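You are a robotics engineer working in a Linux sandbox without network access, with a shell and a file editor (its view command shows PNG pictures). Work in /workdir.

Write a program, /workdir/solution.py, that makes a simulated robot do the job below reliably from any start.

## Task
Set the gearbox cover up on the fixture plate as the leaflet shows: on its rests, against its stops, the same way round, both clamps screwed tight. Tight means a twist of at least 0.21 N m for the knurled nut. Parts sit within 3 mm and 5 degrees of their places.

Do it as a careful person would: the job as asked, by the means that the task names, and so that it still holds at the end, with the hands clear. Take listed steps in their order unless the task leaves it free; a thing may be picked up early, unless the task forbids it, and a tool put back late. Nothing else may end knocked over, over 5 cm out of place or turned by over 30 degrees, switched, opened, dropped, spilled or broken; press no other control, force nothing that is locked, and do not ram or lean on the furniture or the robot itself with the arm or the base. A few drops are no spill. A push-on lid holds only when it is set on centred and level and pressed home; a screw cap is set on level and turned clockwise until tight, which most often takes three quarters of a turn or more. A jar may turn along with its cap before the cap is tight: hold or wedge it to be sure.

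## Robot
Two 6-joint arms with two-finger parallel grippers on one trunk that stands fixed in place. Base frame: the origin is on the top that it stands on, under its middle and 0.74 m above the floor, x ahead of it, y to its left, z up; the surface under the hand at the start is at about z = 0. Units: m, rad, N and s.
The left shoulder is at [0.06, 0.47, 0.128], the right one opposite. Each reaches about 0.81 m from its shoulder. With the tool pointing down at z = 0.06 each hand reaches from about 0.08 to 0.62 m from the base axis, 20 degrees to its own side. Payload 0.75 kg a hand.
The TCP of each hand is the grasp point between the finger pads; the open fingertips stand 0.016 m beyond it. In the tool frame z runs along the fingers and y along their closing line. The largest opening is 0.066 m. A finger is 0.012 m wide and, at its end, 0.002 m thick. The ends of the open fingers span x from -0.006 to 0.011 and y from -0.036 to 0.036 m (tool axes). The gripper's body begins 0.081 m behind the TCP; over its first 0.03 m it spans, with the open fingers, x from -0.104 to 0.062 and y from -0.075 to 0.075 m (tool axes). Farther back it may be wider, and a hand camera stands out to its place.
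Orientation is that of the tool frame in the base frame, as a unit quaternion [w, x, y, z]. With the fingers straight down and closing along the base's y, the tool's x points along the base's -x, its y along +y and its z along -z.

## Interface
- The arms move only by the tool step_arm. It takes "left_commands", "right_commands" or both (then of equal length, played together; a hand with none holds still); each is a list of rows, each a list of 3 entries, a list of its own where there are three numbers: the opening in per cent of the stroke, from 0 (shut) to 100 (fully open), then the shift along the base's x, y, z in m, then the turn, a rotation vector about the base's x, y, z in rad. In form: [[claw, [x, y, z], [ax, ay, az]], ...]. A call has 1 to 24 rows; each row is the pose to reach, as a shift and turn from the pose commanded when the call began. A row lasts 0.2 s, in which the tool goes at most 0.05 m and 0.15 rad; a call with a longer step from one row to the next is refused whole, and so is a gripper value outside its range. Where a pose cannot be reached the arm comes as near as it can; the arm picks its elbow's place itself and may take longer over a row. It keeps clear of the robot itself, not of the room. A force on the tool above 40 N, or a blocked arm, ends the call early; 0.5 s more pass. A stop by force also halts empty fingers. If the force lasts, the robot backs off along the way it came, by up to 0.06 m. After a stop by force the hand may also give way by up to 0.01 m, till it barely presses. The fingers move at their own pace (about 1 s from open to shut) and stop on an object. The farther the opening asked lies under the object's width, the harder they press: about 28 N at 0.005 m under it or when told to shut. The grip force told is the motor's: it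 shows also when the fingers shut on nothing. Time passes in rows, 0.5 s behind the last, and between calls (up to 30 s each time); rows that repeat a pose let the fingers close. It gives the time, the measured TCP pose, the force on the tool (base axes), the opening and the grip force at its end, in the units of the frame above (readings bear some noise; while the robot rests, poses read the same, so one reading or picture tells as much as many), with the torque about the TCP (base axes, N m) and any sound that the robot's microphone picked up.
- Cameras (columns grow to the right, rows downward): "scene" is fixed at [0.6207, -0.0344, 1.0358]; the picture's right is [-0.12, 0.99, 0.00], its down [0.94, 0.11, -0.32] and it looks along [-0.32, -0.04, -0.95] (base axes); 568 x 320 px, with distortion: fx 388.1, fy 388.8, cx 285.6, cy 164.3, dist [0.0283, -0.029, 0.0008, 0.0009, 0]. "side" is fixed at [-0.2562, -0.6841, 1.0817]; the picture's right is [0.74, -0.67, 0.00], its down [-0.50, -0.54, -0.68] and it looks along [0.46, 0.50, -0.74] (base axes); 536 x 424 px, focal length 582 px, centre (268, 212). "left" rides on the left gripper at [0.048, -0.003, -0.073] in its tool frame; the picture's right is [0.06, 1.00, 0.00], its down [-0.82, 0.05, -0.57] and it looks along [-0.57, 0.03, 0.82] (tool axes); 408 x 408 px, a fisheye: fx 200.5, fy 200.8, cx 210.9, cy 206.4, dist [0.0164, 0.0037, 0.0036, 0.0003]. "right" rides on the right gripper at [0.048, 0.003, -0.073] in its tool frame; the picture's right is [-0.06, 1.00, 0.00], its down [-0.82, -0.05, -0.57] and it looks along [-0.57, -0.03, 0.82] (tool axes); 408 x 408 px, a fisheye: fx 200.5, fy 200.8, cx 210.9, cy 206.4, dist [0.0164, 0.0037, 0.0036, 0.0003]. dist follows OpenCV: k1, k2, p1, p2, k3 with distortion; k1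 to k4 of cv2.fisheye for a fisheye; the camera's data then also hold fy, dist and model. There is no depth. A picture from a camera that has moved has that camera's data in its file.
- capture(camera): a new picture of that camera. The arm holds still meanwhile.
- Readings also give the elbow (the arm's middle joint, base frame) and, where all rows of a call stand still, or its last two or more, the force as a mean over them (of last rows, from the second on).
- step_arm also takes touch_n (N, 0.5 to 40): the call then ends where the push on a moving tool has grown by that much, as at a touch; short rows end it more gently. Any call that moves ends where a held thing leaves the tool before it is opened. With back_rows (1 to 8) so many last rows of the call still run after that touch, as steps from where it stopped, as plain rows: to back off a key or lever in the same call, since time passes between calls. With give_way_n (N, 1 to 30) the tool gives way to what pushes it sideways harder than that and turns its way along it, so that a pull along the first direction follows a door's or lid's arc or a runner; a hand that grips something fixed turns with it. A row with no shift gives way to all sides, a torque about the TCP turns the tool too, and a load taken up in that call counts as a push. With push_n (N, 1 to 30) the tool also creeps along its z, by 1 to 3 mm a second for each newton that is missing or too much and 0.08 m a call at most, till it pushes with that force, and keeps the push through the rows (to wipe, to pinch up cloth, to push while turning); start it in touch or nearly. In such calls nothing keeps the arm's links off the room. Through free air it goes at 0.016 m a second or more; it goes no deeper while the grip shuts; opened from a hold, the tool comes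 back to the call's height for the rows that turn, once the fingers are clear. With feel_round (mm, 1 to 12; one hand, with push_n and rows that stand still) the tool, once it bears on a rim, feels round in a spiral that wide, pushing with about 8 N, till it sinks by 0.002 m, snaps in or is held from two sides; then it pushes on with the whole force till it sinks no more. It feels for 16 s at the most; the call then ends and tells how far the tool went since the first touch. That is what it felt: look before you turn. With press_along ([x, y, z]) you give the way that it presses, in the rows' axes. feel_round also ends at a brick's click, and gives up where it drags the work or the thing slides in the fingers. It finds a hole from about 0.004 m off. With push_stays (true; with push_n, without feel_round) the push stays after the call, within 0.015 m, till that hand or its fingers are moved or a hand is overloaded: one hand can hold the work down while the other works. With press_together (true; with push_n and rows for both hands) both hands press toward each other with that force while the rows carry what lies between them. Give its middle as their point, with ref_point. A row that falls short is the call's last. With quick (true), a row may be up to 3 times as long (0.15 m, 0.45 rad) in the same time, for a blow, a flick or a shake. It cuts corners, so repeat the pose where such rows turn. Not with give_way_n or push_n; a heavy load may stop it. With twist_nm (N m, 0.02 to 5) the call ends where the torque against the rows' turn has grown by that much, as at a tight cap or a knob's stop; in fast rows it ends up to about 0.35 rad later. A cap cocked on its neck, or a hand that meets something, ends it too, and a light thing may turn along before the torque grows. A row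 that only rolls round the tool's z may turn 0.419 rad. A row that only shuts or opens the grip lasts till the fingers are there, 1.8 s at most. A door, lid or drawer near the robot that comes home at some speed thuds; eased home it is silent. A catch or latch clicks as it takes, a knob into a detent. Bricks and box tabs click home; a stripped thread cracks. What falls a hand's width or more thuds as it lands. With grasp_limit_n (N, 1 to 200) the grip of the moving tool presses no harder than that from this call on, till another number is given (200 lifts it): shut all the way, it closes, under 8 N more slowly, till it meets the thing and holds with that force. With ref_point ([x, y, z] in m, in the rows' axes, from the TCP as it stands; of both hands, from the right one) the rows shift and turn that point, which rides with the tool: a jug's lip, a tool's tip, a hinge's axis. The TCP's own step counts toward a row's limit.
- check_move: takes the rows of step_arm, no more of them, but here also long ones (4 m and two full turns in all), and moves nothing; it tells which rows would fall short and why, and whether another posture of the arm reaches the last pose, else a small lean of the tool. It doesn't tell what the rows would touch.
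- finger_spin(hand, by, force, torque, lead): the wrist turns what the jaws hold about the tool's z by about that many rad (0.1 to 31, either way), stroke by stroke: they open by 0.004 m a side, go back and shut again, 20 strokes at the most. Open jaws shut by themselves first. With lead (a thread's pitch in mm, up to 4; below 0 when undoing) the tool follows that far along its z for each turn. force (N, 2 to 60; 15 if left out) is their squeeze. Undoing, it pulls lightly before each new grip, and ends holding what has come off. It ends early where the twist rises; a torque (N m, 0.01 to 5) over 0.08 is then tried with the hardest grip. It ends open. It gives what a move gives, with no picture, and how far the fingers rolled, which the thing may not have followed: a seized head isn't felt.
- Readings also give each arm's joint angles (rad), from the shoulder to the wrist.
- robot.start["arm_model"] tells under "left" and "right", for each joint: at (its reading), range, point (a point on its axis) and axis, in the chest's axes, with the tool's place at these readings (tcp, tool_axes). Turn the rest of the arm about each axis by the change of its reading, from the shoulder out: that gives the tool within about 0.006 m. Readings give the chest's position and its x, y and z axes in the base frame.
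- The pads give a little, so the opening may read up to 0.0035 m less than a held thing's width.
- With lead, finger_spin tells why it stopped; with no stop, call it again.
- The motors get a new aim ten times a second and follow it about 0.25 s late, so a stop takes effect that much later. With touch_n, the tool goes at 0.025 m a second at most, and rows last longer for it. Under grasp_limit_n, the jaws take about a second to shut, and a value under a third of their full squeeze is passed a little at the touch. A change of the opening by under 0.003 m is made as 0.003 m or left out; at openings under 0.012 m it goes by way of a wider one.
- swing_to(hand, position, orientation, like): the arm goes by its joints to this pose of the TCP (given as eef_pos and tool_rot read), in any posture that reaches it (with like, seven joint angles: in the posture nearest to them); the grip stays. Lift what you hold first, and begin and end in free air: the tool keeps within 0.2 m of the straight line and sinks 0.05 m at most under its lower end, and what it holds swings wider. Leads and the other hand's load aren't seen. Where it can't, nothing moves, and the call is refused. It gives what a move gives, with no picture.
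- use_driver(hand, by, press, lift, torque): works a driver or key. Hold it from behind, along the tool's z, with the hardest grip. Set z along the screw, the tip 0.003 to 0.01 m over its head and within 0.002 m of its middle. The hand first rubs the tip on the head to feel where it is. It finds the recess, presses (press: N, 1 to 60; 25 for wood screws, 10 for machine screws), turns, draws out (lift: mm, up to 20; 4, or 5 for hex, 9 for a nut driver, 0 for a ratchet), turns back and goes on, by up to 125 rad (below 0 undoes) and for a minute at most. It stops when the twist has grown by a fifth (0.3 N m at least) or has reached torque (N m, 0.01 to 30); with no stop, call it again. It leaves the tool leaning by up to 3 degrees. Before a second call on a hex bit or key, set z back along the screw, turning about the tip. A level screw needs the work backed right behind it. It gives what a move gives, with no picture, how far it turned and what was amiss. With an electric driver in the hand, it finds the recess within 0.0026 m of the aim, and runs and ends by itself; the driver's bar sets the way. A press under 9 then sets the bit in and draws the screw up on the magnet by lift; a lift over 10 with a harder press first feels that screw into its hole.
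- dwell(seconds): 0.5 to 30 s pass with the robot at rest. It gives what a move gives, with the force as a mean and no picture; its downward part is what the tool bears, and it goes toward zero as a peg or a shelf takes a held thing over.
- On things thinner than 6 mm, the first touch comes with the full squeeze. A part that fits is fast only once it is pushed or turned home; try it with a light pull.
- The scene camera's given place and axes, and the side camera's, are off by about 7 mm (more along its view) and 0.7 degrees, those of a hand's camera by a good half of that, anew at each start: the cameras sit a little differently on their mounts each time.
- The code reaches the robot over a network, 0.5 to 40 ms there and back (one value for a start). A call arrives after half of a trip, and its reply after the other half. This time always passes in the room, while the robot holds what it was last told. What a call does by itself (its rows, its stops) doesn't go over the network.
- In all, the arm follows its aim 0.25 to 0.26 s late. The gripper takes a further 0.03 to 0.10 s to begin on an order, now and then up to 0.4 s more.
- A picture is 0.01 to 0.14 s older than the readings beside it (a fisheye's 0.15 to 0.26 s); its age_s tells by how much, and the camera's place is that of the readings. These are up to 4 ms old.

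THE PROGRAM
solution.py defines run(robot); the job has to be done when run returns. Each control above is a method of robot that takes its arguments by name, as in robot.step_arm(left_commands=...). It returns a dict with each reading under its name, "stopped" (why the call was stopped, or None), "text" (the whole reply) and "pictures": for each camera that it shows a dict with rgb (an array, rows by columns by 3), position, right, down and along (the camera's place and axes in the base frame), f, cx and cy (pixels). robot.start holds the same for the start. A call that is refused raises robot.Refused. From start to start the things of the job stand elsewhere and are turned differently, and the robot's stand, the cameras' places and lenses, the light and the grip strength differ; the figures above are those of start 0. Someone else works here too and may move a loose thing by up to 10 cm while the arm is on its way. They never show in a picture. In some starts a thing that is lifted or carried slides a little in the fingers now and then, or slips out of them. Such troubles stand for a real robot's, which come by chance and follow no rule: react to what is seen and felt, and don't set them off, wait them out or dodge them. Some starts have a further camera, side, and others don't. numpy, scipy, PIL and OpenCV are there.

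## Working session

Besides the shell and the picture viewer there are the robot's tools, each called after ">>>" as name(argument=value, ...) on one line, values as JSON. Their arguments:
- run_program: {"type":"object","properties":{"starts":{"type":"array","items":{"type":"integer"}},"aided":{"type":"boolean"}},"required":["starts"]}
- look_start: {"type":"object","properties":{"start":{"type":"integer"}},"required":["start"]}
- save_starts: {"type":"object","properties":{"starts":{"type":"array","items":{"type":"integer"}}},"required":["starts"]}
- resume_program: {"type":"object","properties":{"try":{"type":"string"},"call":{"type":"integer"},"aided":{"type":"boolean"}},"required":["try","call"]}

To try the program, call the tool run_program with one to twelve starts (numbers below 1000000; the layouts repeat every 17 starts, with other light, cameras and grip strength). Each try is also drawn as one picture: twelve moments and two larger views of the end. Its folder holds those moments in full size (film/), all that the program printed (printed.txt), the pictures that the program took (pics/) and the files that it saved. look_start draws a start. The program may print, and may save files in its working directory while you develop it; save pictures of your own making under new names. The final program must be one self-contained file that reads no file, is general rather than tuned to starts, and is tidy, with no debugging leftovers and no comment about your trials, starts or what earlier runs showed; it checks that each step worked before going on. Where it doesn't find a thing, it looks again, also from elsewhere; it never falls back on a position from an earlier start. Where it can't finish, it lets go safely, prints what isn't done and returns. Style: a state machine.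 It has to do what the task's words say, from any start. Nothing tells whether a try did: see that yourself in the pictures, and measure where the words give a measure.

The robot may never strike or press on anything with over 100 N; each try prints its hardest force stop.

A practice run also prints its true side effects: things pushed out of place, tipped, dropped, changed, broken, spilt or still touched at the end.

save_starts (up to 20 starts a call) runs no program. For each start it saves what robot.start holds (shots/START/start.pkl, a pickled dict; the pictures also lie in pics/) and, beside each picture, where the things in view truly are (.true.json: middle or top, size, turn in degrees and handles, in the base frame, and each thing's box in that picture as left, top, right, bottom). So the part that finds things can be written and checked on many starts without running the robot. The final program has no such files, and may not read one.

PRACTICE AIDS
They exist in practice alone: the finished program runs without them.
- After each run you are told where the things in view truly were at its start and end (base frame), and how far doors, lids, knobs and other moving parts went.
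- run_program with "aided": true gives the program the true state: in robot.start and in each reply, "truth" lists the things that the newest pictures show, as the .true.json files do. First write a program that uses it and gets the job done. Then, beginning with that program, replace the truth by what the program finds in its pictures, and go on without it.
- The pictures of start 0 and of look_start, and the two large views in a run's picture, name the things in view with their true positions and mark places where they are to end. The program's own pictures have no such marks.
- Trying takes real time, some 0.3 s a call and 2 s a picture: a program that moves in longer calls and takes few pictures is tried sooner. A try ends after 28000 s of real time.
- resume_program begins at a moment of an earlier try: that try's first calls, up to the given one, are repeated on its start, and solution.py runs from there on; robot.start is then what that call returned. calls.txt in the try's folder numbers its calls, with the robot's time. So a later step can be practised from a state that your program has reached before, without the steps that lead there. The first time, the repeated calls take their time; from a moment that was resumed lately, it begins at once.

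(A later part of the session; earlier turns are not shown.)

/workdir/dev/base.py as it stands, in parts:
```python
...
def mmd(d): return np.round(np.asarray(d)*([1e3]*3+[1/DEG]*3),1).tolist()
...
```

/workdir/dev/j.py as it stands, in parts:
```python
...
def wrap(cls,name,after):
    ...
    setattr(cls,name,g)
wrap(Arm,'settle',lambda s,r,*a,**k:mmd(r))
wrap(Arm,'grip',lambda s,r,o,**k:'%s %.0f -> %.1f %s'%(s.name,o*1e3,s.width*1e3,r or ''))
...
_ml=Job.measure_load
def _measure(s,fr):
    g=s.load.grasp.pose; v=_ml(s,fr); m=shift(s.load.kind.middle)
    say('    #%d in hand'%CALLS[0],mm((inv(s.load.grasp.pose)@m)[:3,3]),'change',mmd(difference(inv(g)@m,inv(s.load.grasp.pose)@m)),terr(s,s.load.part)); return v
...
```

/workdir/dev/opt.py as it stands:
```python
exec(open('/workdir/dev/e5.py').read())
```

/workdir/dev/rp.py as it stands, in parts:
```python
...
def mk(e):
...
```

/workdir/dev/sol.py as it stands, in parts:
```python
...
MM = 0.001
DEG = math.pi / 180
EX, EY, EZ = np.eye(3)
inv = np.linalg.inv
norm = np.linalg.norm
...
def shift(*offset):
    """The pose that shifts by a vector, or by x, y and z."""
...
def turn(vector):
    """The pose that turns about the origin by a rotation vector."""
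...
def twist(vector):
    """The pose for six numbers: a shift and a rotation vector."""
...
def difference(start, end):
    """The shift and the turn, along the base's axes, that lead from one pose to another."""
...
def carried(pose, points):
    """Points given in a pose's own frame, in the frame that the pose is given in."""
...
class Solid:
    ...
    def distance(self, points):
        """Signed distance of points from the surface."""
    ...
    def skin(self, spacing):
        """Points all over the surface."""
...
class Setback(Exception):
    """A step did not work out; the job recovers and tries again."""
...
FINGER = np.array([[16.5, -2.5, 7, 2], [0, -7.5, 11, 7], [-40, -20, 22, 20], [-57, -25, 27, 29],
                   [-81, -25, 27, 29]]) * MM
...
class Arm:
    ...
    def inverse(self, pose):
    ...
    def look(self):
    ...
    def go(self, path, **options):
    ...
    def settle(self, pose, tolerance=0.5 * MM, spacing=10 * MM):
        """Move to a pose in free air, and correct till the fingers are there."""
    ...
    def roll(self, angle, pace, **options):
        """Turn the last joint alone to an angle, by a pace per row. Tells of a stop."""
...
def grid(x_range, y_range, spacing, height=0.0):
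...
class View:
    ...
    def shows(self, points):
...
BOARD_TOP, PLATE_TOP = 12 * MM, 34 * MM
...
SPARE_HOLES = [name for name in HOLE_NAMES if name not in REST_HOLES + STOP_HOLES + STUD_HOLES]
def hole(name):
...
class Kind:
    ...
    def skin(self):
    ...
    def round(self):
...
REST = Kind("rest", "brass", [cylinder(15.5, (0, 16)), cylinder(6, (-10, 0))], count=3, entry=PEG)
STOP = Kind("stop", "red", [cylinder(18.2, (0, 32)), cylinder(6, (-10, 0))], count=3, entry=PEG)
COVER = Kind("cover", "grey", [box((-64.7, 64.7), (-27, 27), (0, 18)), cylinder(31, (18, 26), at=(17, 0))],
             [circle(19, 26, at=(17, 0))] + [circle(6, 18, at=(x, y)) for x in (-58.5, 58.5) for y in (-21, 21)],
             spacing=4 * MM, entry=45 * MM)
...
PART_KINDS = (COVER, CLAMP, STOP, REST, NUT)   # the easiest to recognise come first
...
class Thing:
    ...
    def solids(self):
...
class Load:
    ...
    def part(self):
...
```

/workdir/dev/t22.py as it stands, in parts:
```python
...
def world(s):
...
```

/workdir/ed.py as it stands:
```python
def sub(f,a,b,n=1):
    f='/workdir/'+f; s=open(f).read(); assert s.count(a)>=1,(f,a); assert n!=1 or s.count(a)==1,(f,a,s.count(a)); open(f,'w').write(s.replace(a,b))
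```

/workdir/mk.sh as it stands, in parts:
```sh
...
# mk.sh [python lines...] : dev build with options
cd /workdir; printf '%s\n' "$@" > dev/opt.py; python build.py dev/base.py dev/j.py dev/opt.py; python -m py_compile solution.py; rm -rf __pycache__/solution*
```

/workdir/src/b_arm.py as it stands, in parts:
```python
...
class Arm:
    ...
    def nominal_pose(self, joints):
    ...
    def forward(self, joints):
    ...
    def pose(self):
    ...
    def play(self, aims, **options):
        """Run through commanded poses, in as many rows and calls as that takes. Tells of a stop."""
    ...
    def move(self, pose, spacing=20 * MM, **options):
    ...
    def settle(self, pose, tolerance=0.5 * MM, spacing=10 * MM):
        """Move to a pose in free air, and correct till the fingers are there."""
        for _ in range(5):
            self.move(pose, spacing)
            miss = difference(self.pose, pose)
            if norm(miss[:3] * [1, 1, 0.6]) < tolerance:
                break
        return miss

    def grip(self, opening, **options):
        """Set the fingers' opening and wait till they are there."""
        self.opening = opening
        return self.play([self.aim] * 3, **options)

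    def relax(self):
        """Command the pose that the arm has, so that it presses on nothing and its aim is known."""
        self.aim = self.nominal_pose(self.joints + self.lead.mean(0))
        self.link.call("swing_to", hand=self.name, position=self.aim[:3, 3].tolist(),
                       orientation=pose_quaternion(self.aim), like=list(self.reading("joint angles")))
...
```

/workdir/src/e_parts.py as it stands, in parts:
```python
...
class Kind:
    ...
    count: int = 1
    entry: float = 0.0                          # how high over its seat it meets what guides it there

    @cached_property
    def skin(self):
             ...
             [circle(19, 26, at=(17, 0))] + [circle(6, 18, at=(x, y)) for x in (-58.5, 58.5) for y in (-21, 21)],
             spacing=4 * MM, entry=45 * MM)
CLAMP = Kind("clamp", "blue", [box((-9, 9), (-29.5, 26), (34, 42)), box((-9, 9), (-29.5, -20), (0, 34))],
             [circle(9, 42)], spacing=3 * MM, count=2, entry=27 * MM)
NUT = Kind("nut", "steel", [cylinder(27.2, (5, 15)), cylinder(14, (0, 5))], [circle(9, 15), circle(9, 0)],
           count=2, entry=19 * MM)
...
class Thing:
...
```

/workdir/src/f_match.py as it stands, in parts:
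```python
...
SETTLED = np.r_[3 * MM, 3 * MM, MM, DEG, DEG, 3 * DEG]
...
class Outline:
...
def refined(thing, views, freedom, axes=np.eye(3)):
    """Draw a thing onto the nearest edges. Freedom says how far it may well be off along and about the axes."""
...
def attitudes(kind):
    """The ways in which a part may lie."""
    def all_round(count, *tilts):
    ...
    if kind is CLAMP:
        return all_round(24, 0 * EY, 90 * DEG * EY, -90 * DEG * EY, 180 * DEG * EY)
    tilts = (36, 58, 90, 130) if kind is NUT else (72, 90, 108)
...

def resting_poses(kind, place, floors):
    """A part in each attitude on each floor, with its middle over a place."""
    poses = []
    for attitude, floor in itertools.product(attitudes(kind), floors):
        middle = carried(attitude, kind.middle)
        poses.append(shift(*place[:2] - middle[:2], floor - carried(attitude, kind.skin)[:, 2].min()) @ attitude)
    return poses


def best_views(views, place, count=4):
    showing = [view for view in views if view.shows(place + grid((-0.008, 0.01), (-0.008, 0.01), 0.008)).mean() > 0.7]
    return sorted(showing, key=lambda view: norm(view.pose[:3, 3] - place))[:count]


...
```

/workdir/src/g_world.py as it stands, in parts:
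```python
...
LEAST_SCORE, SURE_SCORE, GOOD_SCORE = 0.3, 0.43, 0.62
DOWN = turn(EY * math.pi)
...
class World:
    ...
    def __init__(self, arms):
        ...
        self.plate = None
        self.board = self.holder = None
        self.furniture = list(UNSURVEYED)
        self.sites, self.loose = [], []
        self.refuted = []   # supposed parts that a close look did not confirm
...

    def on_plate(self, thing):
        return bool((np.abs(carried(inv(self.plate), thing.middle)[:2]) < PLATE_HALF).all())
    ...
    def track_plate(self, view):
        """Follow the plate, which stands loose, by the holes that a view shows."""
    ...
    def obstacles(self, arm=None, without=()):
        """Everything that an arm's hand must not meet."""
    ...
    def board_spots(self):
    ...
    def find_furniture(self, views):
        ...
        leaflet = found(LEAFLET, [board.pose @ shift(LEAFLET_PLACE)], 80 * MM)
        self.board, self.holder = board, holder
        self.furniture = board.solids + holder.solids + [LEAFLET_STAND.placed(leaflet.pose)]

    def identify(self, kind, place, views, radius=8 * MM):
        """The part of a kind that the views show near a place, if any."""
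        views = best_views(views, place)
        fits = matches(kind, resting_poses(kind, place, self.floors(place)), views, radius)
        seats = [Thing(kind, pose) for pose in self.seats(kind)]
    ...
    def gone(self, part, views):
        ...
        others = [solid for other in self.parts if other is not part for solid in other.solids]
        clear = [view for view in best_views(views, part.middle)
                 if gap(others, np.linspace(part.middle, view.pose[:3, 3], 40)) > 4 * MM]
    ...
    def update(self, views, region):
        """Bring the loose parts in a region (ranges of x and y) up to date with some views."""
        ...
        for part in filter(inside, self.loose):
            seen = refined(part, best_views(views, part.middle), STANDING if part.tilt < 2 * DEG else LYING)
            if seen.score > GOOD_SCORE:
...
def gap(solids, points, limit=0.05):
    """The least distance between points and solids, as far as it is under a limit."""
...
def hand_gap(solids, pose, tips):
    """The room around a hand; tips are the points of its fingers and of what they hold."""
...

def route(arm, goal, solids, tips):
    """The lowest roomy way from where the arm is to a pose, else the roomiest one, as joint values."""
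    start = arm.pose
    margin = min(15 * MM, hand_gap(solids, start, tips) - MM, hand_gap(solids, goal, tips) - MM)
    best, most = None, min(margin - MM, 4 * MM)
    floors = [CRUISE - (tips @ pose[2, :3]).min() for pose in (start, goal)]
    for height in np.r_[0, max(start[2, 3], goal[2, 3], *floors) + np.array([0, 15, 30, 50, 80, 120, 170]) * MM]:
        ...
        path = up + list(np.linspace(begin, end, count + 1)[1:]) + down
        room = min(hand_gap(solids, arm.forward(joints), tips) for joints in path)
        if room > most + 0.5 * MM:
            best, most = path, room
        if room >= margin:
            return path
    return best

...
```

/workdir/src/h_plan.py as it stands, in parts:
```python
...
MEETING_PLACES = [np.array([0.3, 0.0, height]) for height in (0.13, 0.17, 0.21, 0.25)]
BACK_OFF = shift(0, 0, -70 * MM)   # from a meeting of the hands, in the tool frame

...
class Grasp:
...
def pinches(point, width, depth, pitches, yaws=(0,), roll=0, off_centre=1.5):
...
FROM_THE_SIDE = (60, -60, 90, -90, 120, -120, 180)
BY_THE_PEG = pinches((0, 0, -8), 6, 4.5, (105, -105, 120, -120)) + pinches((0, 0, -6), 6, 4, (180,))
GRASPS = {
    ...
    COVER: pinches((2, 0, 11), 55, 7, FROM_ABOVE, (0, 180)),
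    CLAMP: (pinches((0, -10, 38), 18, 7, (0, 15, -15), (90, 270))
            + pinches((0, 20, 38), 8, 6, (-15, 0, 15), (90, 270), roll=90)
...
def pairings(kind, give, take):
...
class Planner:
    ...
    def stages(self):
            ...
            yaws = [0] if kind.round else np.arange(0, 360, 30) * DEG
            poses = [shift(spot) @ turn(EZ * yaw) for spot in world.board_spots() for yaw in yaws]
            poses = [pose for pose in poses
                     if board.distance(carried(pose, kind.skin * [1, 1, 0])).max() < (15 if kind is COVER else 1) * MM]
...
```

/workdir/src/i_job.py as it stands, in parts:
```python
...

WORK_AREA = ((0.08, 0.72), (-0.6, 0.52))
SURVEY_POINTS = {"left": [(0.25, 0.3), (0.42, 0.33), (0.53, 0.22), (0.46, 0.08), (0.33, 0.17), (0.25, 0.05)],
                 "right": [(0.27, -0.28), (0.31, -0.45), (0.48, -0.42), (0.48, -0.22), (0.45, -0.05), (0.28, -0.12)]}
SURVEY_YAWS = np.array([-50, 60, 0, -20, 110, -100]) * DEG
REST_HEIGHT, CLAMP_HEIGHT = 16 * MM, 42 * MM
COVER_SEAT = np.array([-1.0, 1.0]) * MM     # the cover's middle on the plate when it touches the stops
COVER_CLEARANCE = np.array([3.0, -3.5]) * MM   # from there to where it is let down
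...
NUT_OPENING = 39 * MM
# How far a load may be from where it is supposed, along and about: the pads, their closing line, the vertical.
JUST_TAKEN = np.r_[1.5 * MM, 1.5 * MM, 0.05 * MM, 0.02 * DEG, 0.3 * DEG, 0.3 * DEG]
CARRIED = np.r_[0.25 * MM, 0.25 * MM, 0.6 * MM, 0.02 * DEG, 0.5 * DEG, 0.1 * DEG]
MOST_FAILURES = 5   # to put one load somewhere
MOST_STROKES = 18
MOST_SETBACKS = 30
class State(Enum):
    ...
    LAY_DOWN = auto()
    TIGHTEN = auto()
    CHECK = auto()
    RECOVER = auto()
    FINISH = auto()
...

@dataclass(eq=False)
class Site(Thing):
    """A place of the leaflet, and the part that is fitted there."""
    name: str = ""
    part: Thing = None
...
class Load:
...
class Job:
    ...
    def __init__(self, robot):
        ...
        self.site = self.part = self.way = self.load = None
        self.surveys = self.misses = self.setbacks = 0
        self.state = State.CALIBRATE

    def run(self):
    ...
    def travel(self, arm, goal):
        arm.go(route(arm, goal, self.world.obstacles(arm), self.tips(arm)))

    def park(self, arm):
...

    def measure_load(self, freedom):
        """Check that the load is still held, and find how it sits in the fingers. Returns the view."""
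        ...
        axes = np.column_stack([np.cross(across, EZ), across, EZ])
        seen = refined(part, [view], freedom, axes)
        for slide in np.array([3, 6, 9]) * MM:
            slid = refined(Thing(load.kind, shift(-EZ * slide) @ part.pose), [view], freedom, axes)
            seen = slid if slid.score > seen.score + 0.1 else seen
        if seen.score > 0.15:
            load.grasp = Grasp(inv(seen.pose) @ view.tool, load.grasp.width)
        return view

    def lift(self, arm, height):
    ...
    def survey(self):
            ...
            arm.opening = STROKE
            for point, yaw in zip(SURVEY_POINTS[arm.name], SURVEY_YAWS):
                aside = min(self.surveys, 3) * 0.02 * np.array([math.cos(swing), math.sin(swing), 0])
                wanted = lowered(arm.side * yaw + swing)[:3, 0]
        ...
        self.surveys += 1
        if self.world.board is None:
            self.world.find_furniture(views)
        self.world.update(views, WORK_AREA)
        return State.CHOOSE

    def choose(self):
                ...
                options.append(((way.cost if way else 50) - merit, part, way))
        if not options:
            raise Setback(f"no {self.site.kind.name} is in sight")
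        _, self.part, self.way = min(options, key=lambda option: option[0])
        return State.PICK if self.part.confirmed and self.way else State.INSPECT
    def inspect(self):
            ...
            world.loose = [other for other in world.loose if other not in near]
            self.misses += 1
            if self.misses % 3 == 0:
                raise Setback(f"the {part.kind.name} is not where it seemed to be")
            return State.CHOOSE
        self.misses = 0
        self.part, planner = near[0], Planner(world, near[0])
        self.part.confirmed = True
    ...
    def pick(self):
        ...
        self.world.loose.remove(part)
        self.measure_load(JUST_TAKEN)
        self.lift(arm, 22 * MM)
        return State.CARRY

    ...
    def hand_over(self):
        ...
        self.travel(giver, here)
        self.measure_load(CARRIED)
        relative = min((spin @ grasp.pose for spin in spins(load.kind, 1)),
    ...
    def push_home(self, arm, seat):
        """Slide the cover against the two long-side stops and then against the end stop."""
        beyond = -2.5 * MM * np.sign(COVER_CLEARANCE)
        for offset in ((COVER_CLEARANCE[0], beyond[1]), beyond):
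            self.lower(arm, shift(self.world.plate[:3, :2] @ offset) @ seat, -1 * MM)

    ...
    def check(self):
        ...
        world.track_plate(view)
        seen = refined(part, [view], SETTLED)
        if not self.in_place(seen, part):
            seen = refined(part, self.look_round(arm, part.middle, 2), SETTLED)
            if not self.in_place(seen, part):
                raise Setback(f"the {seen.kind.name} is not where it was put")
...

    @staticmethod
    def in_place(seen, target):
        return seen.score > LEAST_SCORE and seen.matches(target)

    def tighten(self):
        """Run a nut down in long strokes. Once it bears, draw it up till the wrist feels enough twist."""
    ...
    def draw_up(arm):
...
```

View /workdir/v/a.png

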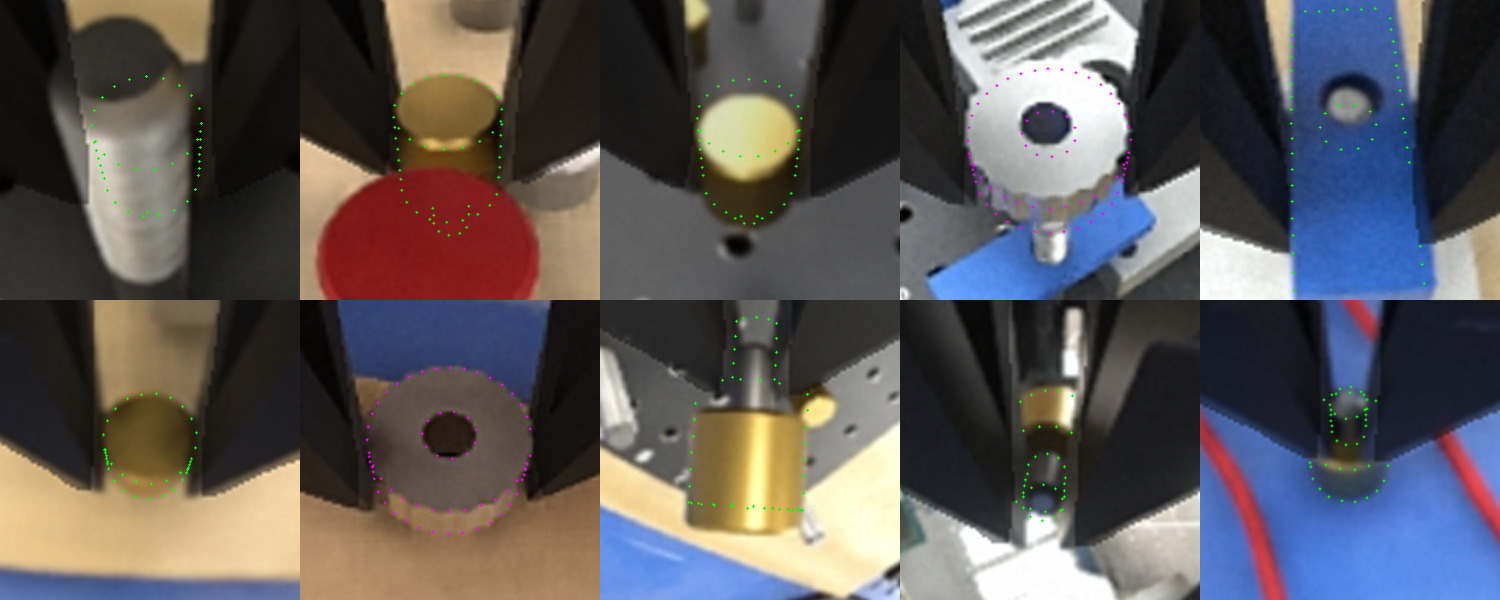

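```bash
cd /workdir && cp -r src src_024 && cat > p1.py <<'E'
from ed import sub
# --- arm
sub('src/b_arm.py','''        for _ in range(5):
            self.move(pose, spacing)
            miss = difference(self.pose, pose)
            if norm(miss[:3] * [1, 1, 0.6]) < tolerance:
                break
        return miss

    def grip(self, opening, **options):
        """Set the fingers' opening and wait till they are there."""
        self.opening = opening
        return self.play([self.aim] * 3, **options)

    def relax(self):
        """Command the pose that the arm has, so that it presses on nothing and its aim is known."""
        self.aim = self.nominal_pose(self.joints + self.lead.mean(0))
''','''        for attempt in range(9):
            self.move(pose, spacing)
            miss = norm(difference(self.pose, pose)[:3] * [1, 1, 0.6])
            if miss < tolerance * (1 + 0.15 * attempt):
                break
            if miss > max(4.5, 14 - 2.5 * attempt) * MM:
                raise Setback(f"something is in the way of the {self.name} hand")

    @property
    def slack_aim(self):
        """The aim under which the arm stays where it is and presses on nothing."""
        return self.nominal_pose(self.joints + self.lead.mean(0))

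    def grip(self, opening):
        """Set the fingers' opening and wait till they are there."""
        self.opening = opening
        self.play([self.slack_aim] * 3)

    def relax(self):
        """Let up, by a command that does not depend on the aim before it."""
        self.aim = self.slack_aim
''')
# --- parts
sub('src/e_parts.py','''    entry: float = 0.0                          # how high over its seat it meets what guides it there
''','''    entry: float = 0.0                          # how high over its seat it meets what guides it there
    sag: float = 0.0                            # how far a hand sinks under its weight
''')
sub('src/e_parts.py',"spacing=4 * MM, entry=45 * MM)","spacing=4 * MM, entry=45 * MM, sag=13 * MM)")
sub('src/e_parts.py','''NUT = Kind("nut"''','''TOE_DOWN = -36.5 * DEG * EX   # how a clamp tips over where nothing bears its toe
NUT = Kind("nut"''')
# --- match
sub('src/f_match.py',"return all_round(24, 0 * EY, 90 * DEG * EY, -90 * DEG * EY, 180 * DEG * EY)","return all_round(24, TOE_DOWN, 90 * DEG * EX, *np.outer((0, 90, -90, 180), DEG * EY))")
sub('src/f_match.py','''def resting_poses(kind, place, floors):
    """A part in each attitude on each floor, with its middle over a place."""
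    poses = []
    for attitude, floor in itertools.product(attitudes(kind), floors):
        middle = carried(attitude, kind.middle)
        poses.append(shift(*place[:2] - middle[:2], floor - carried(attitude, kind.skin)[:, 2].min()) @ attitude)
    return poses


def best_views(views, place, count=4):
    showing = [view for view in views if view.shows(place + grid((-0.008, 0.01), (-0.008, 0.01), 0.008)).mean() > 0.7]
    return sorted(showing, key=lambda view: norm(view.pose[:3, 3] - place))[:count]
''','''def resting_pose(kind, attitude, place, floor):
    """A part in an attitude on a floor, with its middle over a place."""
    middle = carried(attitude, kind.middle)
    return shift(*place[:2] - middle[:2], floor - carried(attitude, kind.skin)[:, 2].min()) @ attitude


def resting_poses(kind, place, floors):
    return [resting_pose(kind, attitude, place, floor) for attitude in attitudes(kind) for floor in floors
            if not (kind is CLAMP and attitude[2, 2] > 0.99 and floor < BOARD_TOP + MM)]


def sought(thing, views):
    """The best fit of a thing within a few millimetres of where it is supposed."""
    offsets = grid((-2.5 * MM, 3 * MM), (-2.5 * MM, 3 * MM), 2.5 * MM).reshape(-1, 3)
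    fits = [refined(Thing(thing.kind, shift(offset) @ thing.pose), views, SETTLED) for offset in offsets]
    return max(fits, key=lambda fit: fit.score - 15 * norm(fit.middle - thing.middle))
''')
# --- world
sub('src/g_world.py','''    def identify(self, kind, place, views, radius=8 * MM):
        """The part of a kind that the views show near a place, if any."""
        views = best_views(views, place)
''','''    def best_views(self, views, place):
        """The nearest few views in which neither a hand nor the leaflet hides a place."""
        patch = place + grid((-8 * MM, 9 * MM), (-8 * MM, 9 * MM), 8 * MM)
        distances = {view: norm(view.pose[:3, 3] - place) for view in views if view.shows(patch).mean() > 0.7
                     and gap(self.furniture[-1:], np.linspace(place, view.pose[:3, 3], 40)) > 0}
        nearest = sorted(distances, key=distances.get)[:4]
        return [view for view in nearest if distances[view] < 1.8 * distances[nearest[0]]]

    def identify(self, kind, place, views, radius=8 * MM):
        """The part of a kind that the views show near a place, if any."""
        views = self.best_views(views, place)
''')
sub('src/g_world.py',"for view in best_views(views, part.middle)","for view in self.best_views(views, part.middle)")
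sub('src/g_world.py',"refined(part, best_views(views, part.middle),","refined(part, self.best_views(views, part.middle),")
sub('src/g_world.py','''def route(arm, goal, solids, tips):
    """The lowest roomy way from where the arm is to a pose, else the roomiest one, as joint values."""
    start = arm.pose
    margin = min(15 * MM, hand_gap(solids, start, tips) - MM, hand_gap(solids, goal, tips) - MM)
    best, most = None, min(margin - MM, 4 * MM)
''','''def route(arm, goal, solids, tips, margin):
    """The lowest way from where the arm is to a pose that keeps a margin, else the roomiest, as joint values."""
    start = arm.pose
    ends = [(pose, hand_gap(solids, pose, tips) - MM) for pose in (start, goal)]
    least = min(4 * MM, *(room - MM for _, room in ends))

    def wanted(pose):
        """Right over its ends, a way has to do with the room that there is."""
        return min(margin, *(room + 0.4 * norm(difference(end, pose) * [1, 1, 0, 0.05, 0.05, 0.05]) for end, room in ends))

    best, most = None, -math.inf
''')
sub('src/g_world.py','''        room = min(hand_gap(solids, arm.forward(joints), tips) for joints in path)
        if room > most + 0.5 * MM:
            best, most = path, room
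        if room >= margin:
            return path
''','''        rooms, wishes = np.array([(hand_gap(solids, pose, tips), wanted(pose)) for pose in map(arm.forward, path)]).T
        spare = (rooms - wishes).min()
        if spare >= 0:
            return path
        if rooms.min() > least and spare > most + 0.5 * MM:
            best, most = path, spare
''')
# --- plan
sub('src/h_plan.py',"pinches((0, 0, -6), 6, 4, (180,))","pinches((0, 0, -6.5), 6, 4, (180, 160, -160, 145, -145))")
sub('src/h_plan.py',"pinches((0, -10, 38), 18, 7, (0, 15, -15), (90, 270))","pinches((0, -3, 38), 18, 7, (0, 15, -15, 30, -30), (90, 270))\n            + pinches((0, 20, 38), 18, 5, (90, 110), (90,)) + pinches((0, 20, 38), 18, 5, (-90, -110), (270,))")
sub('src/h_plan.py','''            poses = [shift(spot) @ turn(EZ * yaw) for spot in world.board_spots() for yaw in yaws]
''','''            attitude = resting_pose(kind, turn(TOE_DOWN * (kind is CLAMP)), np.zeros(3), 0.0)
            poses = [shift(spot) @ turn(EZ * yaw) @ attitude for spot in world.board_spots() for yaw in yaws]
''')
E
PYTHONPATH=. python p1.py; sed -n '/def stages/,/def plan/p' src/h_plan.py
```

```text
    def stages(self):
        """Free places where the part can be put down upright, those that suit both arms first."""
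        world, kind = self.world, self.kind
        if kind in (REST, STOP):
            poses = [world.plate @ shift(hole(name)) for name in SPARE_HOLES]
            outline = kind.skin[kind.skin[:, 2] >= 0]
        else:
            board = world.board.solids[0]
            yaws = [0] if kind.round else np.arange(0, 360, 30) * DEG
            attitude = resting_pose(kind, turn(TOE_DOWN * (kind is CLAMP)), np.zeros(3), 0.0)
            poses = [shift(spot) @ turn(EZ * yaw) @ attitude for spot in world.board_spots() for yaw in yaws]
            poses = [pose for pose in poses
                     if board.distance(carried(pose, kind.skin * [1, 1, 0])).max() < (15 if kind is COVER else 1) * MM]
            outline = kind.skin * [1, 1, 0]
        poses.sort(key=lambda pose: max(norm(pose[:2, 3] - arm.shoulder[:2]) for arm in world.arms))
        free = (pose for pose in poses if gap(self.solids, carried(pose, outline + EZ * 9 * MM)) > 8 * MM)
        return [Thing(kind, pose) for pose in itertools.islice(free, 150 if kind is COVER else 10)]

    def plan(self, takes, site, direct=True):
```

```bash
cd /workdir && cat > p2.py <<'E'
from ed import sub
sub('src/h_plan.py','''        if kind in (REST, STOP):
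            poses = [world.plate @ shift(hole(name)) for name in SPARE_HOLES]
            outline = kind.skin[kind.skin[:, 2] >= 0]
        else:
            board = world.board.solids[0]
            yaws = [0] if kind.round else np.arange(0, 360, 30) * DEG
            attitude = resting_pose(kind, turn(TOE_DOWN * (kind is CLAMP)), np.zeros(3), 0.0)
            poses = [shift(spot) @ turn(EZ * yaw) @ attitude for spot in world.board_spots() for yaw in yaws]
            poses = [pose for pose in poses
                     if board.distance(carried(pose, kind.skin * [1, 1, 0])).max() < (15 if kind is COVER else 1) * MM]
            outline = kind.skin * [1, 1, 0]
''','''        if kind in (REST, STOP):
            attitude, outline = np.eye(4), kind.skin[kind.skin[:, 2] >= 0]
            poses = [world.plate @ shift(hole(name)) for name in SPARE_HOLES]
        else:
            attitude = resting_pose(kind, turn(TOE_DOWN * (kind is CLAMP)), np.zeros(3), 0.0)
            outline, overhang = carried(attitude, kind.skin) * [1, 1, 0], (15 if kind is COVER else 1) * MM
            yaws = [0] if kind.round else np.arange(0, 360, 30) * DEG
            poses = [shift(spot) @ turn(EZ * yaw) for spot in world.board_spots() for yaw in yaws]
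            poses = [pose for pose in poses if world.board.solids[0].distance(carried(pose, outline)).max() < overhang]
''')
sub('src/h_plan.py',"return [Thing(kind, pose) for pose in itertools.islice(free, 150 if kind is COVER else 10)]","return [Thing(kind, pose @ attitude) for pose in itertools.islice(free, 10 if kind.round else 150)]")
sub('src/h_plan.py',"Free places where the part can be put down upright,","Free places where the part can be put down right side up,")
sub('src/h_plan.py','''

@dataclass
class Stance:''','''HEEL_GRASPS = pinches((0, -23, 38), 18, 7, (0,), (90, 270))   # on a clamp that is under its nut


@dataclass
class Stance:''')
J='src/i_job.py'
sub(J,"WORK_AREA = ((0.08, 0.72), (-0.6, 0.52))","WORK_AREA = ((0.08, 0.72), (-0.6, 0.52))\nWHOLE_TABLE = ((-0.08, 0.76), (-0.66, 0.66))")
sub(J,'''SURVEY_YAWS = np.array([-50, 60, 0, -20, 110, -100]) * DEG
''','''OUTLYING_POINTS = [(0.12, 0.08), (0.1, 0.26), (0.33, 0.53), (0.55, 0.45), (0.6, 0.26)]   # for the left hand
SURVEY_YAWS = np.array([-50, 60, 0, -20, 110, -100]) * DEG
''')
sub(J,"COVER_SEAT = np.array([-1.0, 1.0]) * MM ","COVER_SEAT = np.array([-1.4, 1.6]) * MM ")
sub(J,'''# How far a load may be from where it is supposed, along and about: the pads, their closing line, the vertical.
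JUST_TAKEN = np.r_[1.5 * MM, 1.5 * MM, 0.05 * MM, 0.02 * DEG, 0.3 * DEG, 0.3 * DEG]
CARRIED = np.r_[0.25 * MM, 0.25 * MM, 0.6 * MM, 0.02 * DEG, 0.5 * DEG, 0.1 * DEG]
''','''# How far a load may be from where it is supposed, along and about: the pads, their closing line, the vertical.
JUST_TAKEN = np.r_[1.5 * MM, 1.5 * MM, 0.05 * MM, 0.02 * DEG, 0.3 * DEG, 0.3 * DEG]
CARRIED = np.r_[0.25 * MM, 0.25 * MM, 0.6 * MM, 0.02 * DEG, 0.5 * DEG, 0.1 * DEG]
SWUNG = np.r_[0.25 * MM, 0.25 * MM, 1.5 * MM, 0.02 * DEG, 5 * DEG, 0.1 * DEG]
''')
sub(J,'''    TIGHTEN = auto()
''','''    TIGHTEN = auto()
    STRAIGHTEN = auto()
''')
sub(J,'''        arm.go(route(arm, goal, self.world.obstacles(arm), self.tips(arm)))
''','''        sag = self.load.kind.sag if self.load and self.load.arm is arm else 0.0
        arm.go(route(arm, goal, self.world.obstacles(arm), self.tips(arm), 15 * MM + sag))
''')
sub(J,'''    def measure_load(self, freedom):''','''    def measure_load(self, just_taken=False):''')
sub(J,'''        seen = refined(part, [view], freedom, axes)
        for slide in np.array([3, 6, 9]) * MM:
            slid = refined(Thing(load.kind, shift(-EZ * slide) @ part.pose), [view], freedom, axes)
            seen = slid if slid.score > seen.score + 0.1 else seen
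        if seen.score > 0.15:
            load.grasp = Grasp(inv(seen.pose) @ view.tool, load.grasp.width)
        return view
''','''        pinch = carried(view.tool, PINCH)
        if just_taken:
            guesses = [(shift(axes[:, 0] * slide * MM), JUST_TAKEN) for slide in (0, 2.5, -2.5, 5, -5)]
        else:
            guesses = [(shift(-EZ * slide * MM), CARRIED) for slide in (0, 3, -3, 6, 9)]
            guesses += [(shift(pinch) @ turn(across * swing * DEG) @ shift(-pinch), SWUNG)
                        for swing in sorted(range(-80, 81, 10), key=abs) if not load.kind.round]
        seen = None
        for change, freedom in guesses:
            fit = refined(Thing(load.kind, change @ part.pose), [view], freedom, axes)
            seen = fit if seen is None or fit.score > seen.score + 0.12 else seen
        if seen.score > LEAST_SCORE:
            load.grasp = Grasp(inv(seen.pose) @ view.tool, load.grasp.width)
        elif not load.kind.round:   # the small round parts may be hidden by the fingers
            raise Setback(f"the {load.kind.name} does not show in the fingers")
        return view
''')
sub('src/h_plan.py','''BACK_OFF = shift(''','''PINCH = np.array([1.5, 0, 11]) * MM   # about where the pads press, in the tool frame
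BACK_OFF = shift(''')
s=open(J).read().replace("measure_load(JUST_TAKEN)","measure_load(just_taken=True)").replace("measure_load(CARRIED)","measure_load()"); open(J,'w').write(s)
sub(J,'''            for point, yaw in zip(SURVEY_POINTS[arm.name], SURVEY_YAWS):
''','''            outlying = [(x, y * arm.side) for x, y in OUTLYING_POINTS if self.lost]
            for point, yaw in zip(SURVEY_POINTS[arm.name] + outlying, itertools.cycle(SURVEY_YAWS)):
''')
sub(J,'''        if self.world.board is None:
            self.world.find_furniture(views)
        self.world.update(views, WORK_AREA)
''','''        if self.world.board is None or self.world.shoved:
            self.world.find_furniture(views)
        self.world.update(views, WHOLE_TABLE if self.lost else WORK_AREA)
''')
sub(J,'''        self.surveys = self.misses = self.setbacks = 0
''','''        self.surveys = self.misses = self.setbacks = 0
        self.lost = False   # whether the part that is needed has been sought in vain
''')
sub(J,'''        if not options:
            raise''','''        if not options:
            self.lost = True
            raise''')
sub(J,'''            self.misses += 1
            if''','''            self.misses, self.lost = self.misses + 1, True
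            if''')
sub(J,'''        self.misses = 0
        self.part, planner''','''        self.misses, self.lost = 0, False
        self.part, planner''')
sub('src/g_world.py','''        self.board = self.holder = None
''','''        self.board = self.holder = None
        self.anchor = None   # where the plate was when the furniture was found
''')
sub('src/g_world.py','''    def on_plate(self, thing):''','''    @property
    def shoved(self):
        """Whether the plate has moved so far that the board may have gone along."""
        return norm(difference(self.anchor, self.plate) * [1, 1, 0, 0, 0, 0.2]) > 4 * MM

    def on_plate(self, thing):''')
sub('src/g_world.py',"self.board, self.holder = board, holder","self.board, self.holder, self.anchor = board, holder, self.plate")
sub(J,"self.lift(arm, 22 * MM)\n        return State.CARRY","self.lift(arm, 26 * MM + part.kind.sag)\n        return State.CARRY")
sub(J,'''        """Slide the cover against the two long-side stops and then against the end stop."""
        beyond = -2.5 * MM * np.sign(COVER_CLEARANCE)
        for offset in ((COVER_CLEARANCE[0], beyond[1]), beyond):
''','''        """Slide the cover against the two long-side stops, then against the end stop, then press it to all three."""
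        beyond = -3 * MM * np.sign(COVER_CLEARANCE)
        for offset in ((COVER_CLEARANCE[0], beyond[1]), beyond, 2 * beyond):
''')
sub(J,'''        seen = refined(part, [view], SETTLED)
        if not self.in_place(seen, part):
            seen = refined(part, self.look_round(arm, part.middle, 2), SETTLED)
''','''        seen = sought(part, [view])
        if not self.in_place(seen, part):
            seen = sought(part, self.look_round(arm, part.middle, 2))
''')
a=open(J).read(); i=a.index("    def tighten(self):"); k=a.index("    @staticmethod\n    def run_down")
a=a[:i]+'''    def nut_stance(self, arm, roll, height):
        """A hand's pose over the chosen stud, with its last joint at an angle and its tips over the clamp."""
        joints = arm.inverse(shift(carried(self.site.pose, EZ * (FINGER[0, 0] + height))) @ DOWN)
        return arm.forward(np.r_[joints[:5], roll])

    def reach_nut(self, roll):
        """Bring the nearer hand over the chosen stud. Returns the arm."""
        arm = min(self.arms, key=lambda arm: norm(arm.shoulder - self.site.middle))
        self.take_turn(arm)
        arm.opening = NUT_OPENING
        self.travel(arm, self.nut_stance(arm, roll, 32 * MM))
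        self.world.track_plate(arm.look())
        arm.settle(self.nut_stance(arm, roll, 29 * MM), 1.5 * MM)
        return arm

    def shut_on_nut(self, arm, roll, height):
        arm.settle(self.nut_stance(arm, roll, height), 0.7 * MM)
        arm.grip(0.0)
        if not Load(arm, NUT, GRASPS[NUT][0]).held:
            raise Setback("the fingers missed the nut on the stud")

    def tighten(self):
        """Run a nut down in long strokes. Once it bears, draw it up till the wrist feels enough twist."""
        world, site = self.world, self.site
        arm, nut, torque = self.reach_nut(-ROLL), site.part, 0.0
        world.loose.append(nut)
        site.part = None
        for _ in range(MOST_STROKES):
            bearing = torque >= BEARING_TORQUE
            self.shut_on_nut(arm, -ROLL, (7 if bearing else 8.5) * MM)
            torque = self.draw_up(arm) if bearing else self.run_down(arm)
            arm.grip(NUT_OPENING)
            if torque >= TIGHT_TORQUE:
                break
            self.lift(arm, 7 * MM)
            arm.roll(-ROLL, 0.4)
        else:
            raise Setback("the nut does not get tight")
        self.lift(arm, 35 * MM)
        views = self.look_round(arm, site.middle, 2)
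        world.track_plate(views[-1])
        seen = refined(Thing(NUT, site.pose), views, SETTLED * 3)
        if not self.in_place(seen, site):
            raise Setback("the nut has not run down onto its clamp")
        nut.pose = seen.pose
        self.accept(nut, site)
        seat = self.clamp_site
        turned = [Thing(CLAMP, seat.pose @ turn(EZ * angle * DEG)) for angle in range(-40, 41, 5)]
        clamp = max((refined(guess, views, SETTLED) for guess in turned), key=lambda fit: fit.score)
        site.done = self.in_place(clamp, seat)
        return State.CHOOSE if site.done else State.STRAIGHTEN

    @property
    def clamp_site(self):
        """The site of the clamp under the chosen nut."""
        return min((site for site in self.world.sites if site.kind is CLAMP),
                   key=lambda site: norm(site.middle - self.site.middle))

    def straighten(self):
        """Slacken the nut of a clamp that has turned, and square the clamp by shutting the fingers on its heel."""
        self.setbacks += 4
        arm = self.reach_nut(ROLL)
        self.shut_on_nut(arm, ROLL, 7 * MM)
        arm.roll(0.0, 0.1)
        arm.grip(NUT_OPENING)
        self.lift(arm, 35 * MM)
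        tool = min((self.clamp_site.pose @ grasp.pose for grasp in HEEL_GRASPS), key=arm.strain)
        arm.opening = 50 * MM
        self.travel(arm, shift(EZ * 40 * MM) @ tool)
        arm.settle(shift(EZ * 25 * MM) @ tool, 1.2 * MM)
        arm.settle(tool, 0.7 * MM)
        for opening in (0.0, 32 * MM):
            arm.grip(opening)
        self.lift(arm, 35 * MM)
        return State.TIGHTEN

'''+a[k:]
open(J,'w').write(a)
sub('dev/j.py',"wrap(Arm,'settle',lambda s,r,*a,**k:mmd(r))","wrap(Arm,'settle',lambda s,r,p,*a,**k:mmd(difference(s.pose,p)))")
sub('dev/j.py',"def _measure(s,fr):","def _measure(s,**k):")
sub('dev/j.py',"v=_ml(s,fr)","v=_ml(s,**k)")
E
PYTHONPATH=. python p2.py && python build.py - && cd dev && cat > t42.py <<'E'
from rp import *
import collections
# in-hand measurement, offline
D=pickle.load(open('inhand.pkl','rb'))
class L: pass
out=collections.defaultdict(list)
for d in D:
    v=mk(d['e']); k=[k for k in PART_KINDS if k.name==d['kind']][0]
    j=object.__new__(Job); a=L(); a.look=lambda:v; a.pose=v.tool; a.width=d['width']-.0015
    j.load=Load(a,k,Grasp(d['grasp'],d['width'])); p0=j.load.part
    try: j.measure_load(just_taken=d['tag']=='PICK')
    except Setback as s: print(d['run'],d['call'],s); continue
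    p=j.load.part; c=difference(p0.pose@shift(k.middle),p.pose@shift(k.middle))
    if norm(c[:3])>1.2*MM or norm(c[3:])>1.5*DEG: print(d['run'][4:],d['call'],d['tag'],k.name,round(d['width']*1e3),mmd(c),'tilt %.0f'%(p.tilt/DEG),d['err'])
for g in GRASPS[CLAMP]:
    if g.slant>70*DEG: print(round(g.slant/DEG),round(g.width*1e3),sum(bool(pairings(CLAMP,g,t)) for t in GRASPS[CLAMP] if t.slant<20*DEG),end='; ')
for g in BY_THE_PEG: print(round(g.slant/DEG),[sum(bool(pairings(K,[x for x in GRASPS[K] if x is g][0],t)) for t in GRASPS[K] if t.slant<20*DEG) for K in(REST,STOP)],end='; ')
E
time python t42.py
```

```text
start1 613 PICK nut 28 [0.9, 1.5, 0.0, -0.0, 0.0, -0.0] tilt 0 err[-1.7, -1.0, -1.3] t0/0
start1 617 PUT nut 28 [-0.0, 0.0, 3.0, -0.0, 0.0, -0.0] tilt 0 err[-0.3, -1.7, -0.2] t0/0
start2 193 PICK rest 6 [-3.1, 1.5, 0.0, -0.0, -0.0, 0.0] tilt 86 err[3.8, -1.3, 0.0] t86/88
start7 188 PICK rest 16 [1.6, 0.4, -0.0, -0.0, -0.0, 0.0] tilt 0 err[3.1, 0.9, -1.0] t0/0
start0 393 PICK stop 6 [-1.6, 0.0, 0.0, -0.0, -0.0, 0.0] tilt 90 err[2.7, 0.4, -0.5] t90/90
024_start10 382 the cover does not show in the fingers
start10 568 PUT clamp 18 [0.0, -0.0, 3.0, 0.0, -0.0, 0.0] tilt 0 err[0.4, 0.1, -7.4] t0/1
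start13 359 PUT stop 19 [0.0, 0.1, -2.9, 0.0, -0.0, 0.0] tilt 0 err[-0.7, -0.1, -0.8] t0/0
start5 197 PUT rest 16 [0.0, 0.1, -3.4, -0.0, -0.0, 0.0] tilt 0 err[1.3, -0.2, -0.3] t0/0
start6 481 PUT clamp 18 [-0.6, -1.0, 2.9, 18.2, -7.3, -0.0] tilt 20 err[-1.4, -2.1, -10.2] t0/21
start6 497 PUT clamp 18 [0.0, -1.2, 2.5, 19.9, -0.0, -0.0] tilt 20 err[-1.1, 0.8, -15.3] t0/20
90 18 0; 110 18 0; 90 18 0; 110 18 0; 90 8 1; 90 8 0; 90 8 0; 90 8 0; 90 8 0; 90 8 1; 180 18 6; 160 18 6; 160 18 6; 180 18 6; 160 18 6; 160 18 6; 105 [5, 5]; 105 [5, 5]; 120 [5, 5]; 120 [5, 5]; 180 [5, 5]; 160 [5, 5]; 160 [5, 5]; 145 [5, 5]; 145 [5, 5]; 
real	0m45.274s
user	0m45.027s
sys	0m0.192s
```

```bash
cd /workdir && ls && wc -l src/*.py && cat mk.sh && cat build.py && ls dev | head -80
```

```text
__pycache__
build.py
dev
ed.py
lg.sh
mk.sh
p1.py
p2.py
pics
runs
sheet.py
shots
solution.py
src
src_024
start0
up.py
v
  183 src/a_base.py
  255 src/b_arm.py
  101 src/c_view.py
  141 src/d_plate.py
   87 src/e_parts.py
  171 src/f_match.py
  302 src/g_world.py
  207 src/h_plan.py
  616 src/i_job.py
 2063 total
#!/bin/bash
# mk.sh [python lines...] : dev build with options
cd /workdir; printf '%s\n' "$@" > dev/opt.py; python build.py dev/base.py dev/j.py dev/opt.py; python -m py_compile solution.py; rm -rf __pycache__/solution*
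import sys,glob
# build.py [extra files...] : solution.py = src/*.py + extras ; also dev/sol.py (importable)
core=''.join(open(f).read() for f in sorted(glob.glob('/workdir/src/*.py')))
open('/workdir/dev/sol.py','w').write(core)
if len(sys.argv)>1 and sys.argv[1]=='-': sys.exit()
open('/workdir/solution.py','w').write(core+''.join('\n\n'+open(f).read() for f in sys.argv[1:]))
CAL.pkl
base.py
cal_004_start0.pkl
cal_004_start13.pkl
cal_004_start4.pkl
e1.py
e2.py
e3.py
e4.py
e5.py
inhand.pkl
j.py
k0.py
k1.py
k2.py
lay.py
ld.py
o1
o2
opt.py
rp.py
rr.py
sight.pkl
sol.py
t1.py
t10.py
t11.py
t12.py
t13.py
t14.py
t15.py
t16.py
t17.py
t18.py
t19.py
t2.py
t20.py
t21.py
t22.py
t23.py
t24.py
t25.py
t26.py
t27.py
t28.py
t29.py
t3.py
t30.py
t31.py
t32.py
t33.py
t34.py
t35.py
t36.py
t37.py
t38.py
t39.py
t4.py
t40.py
t41.py
t42.py
t5.py
t6.py
t7.py
t8.py
t9.py
tq.py
x1.py
x2.py
x3.py
x4.py
xall.py
xkin.py
xlib.py
```

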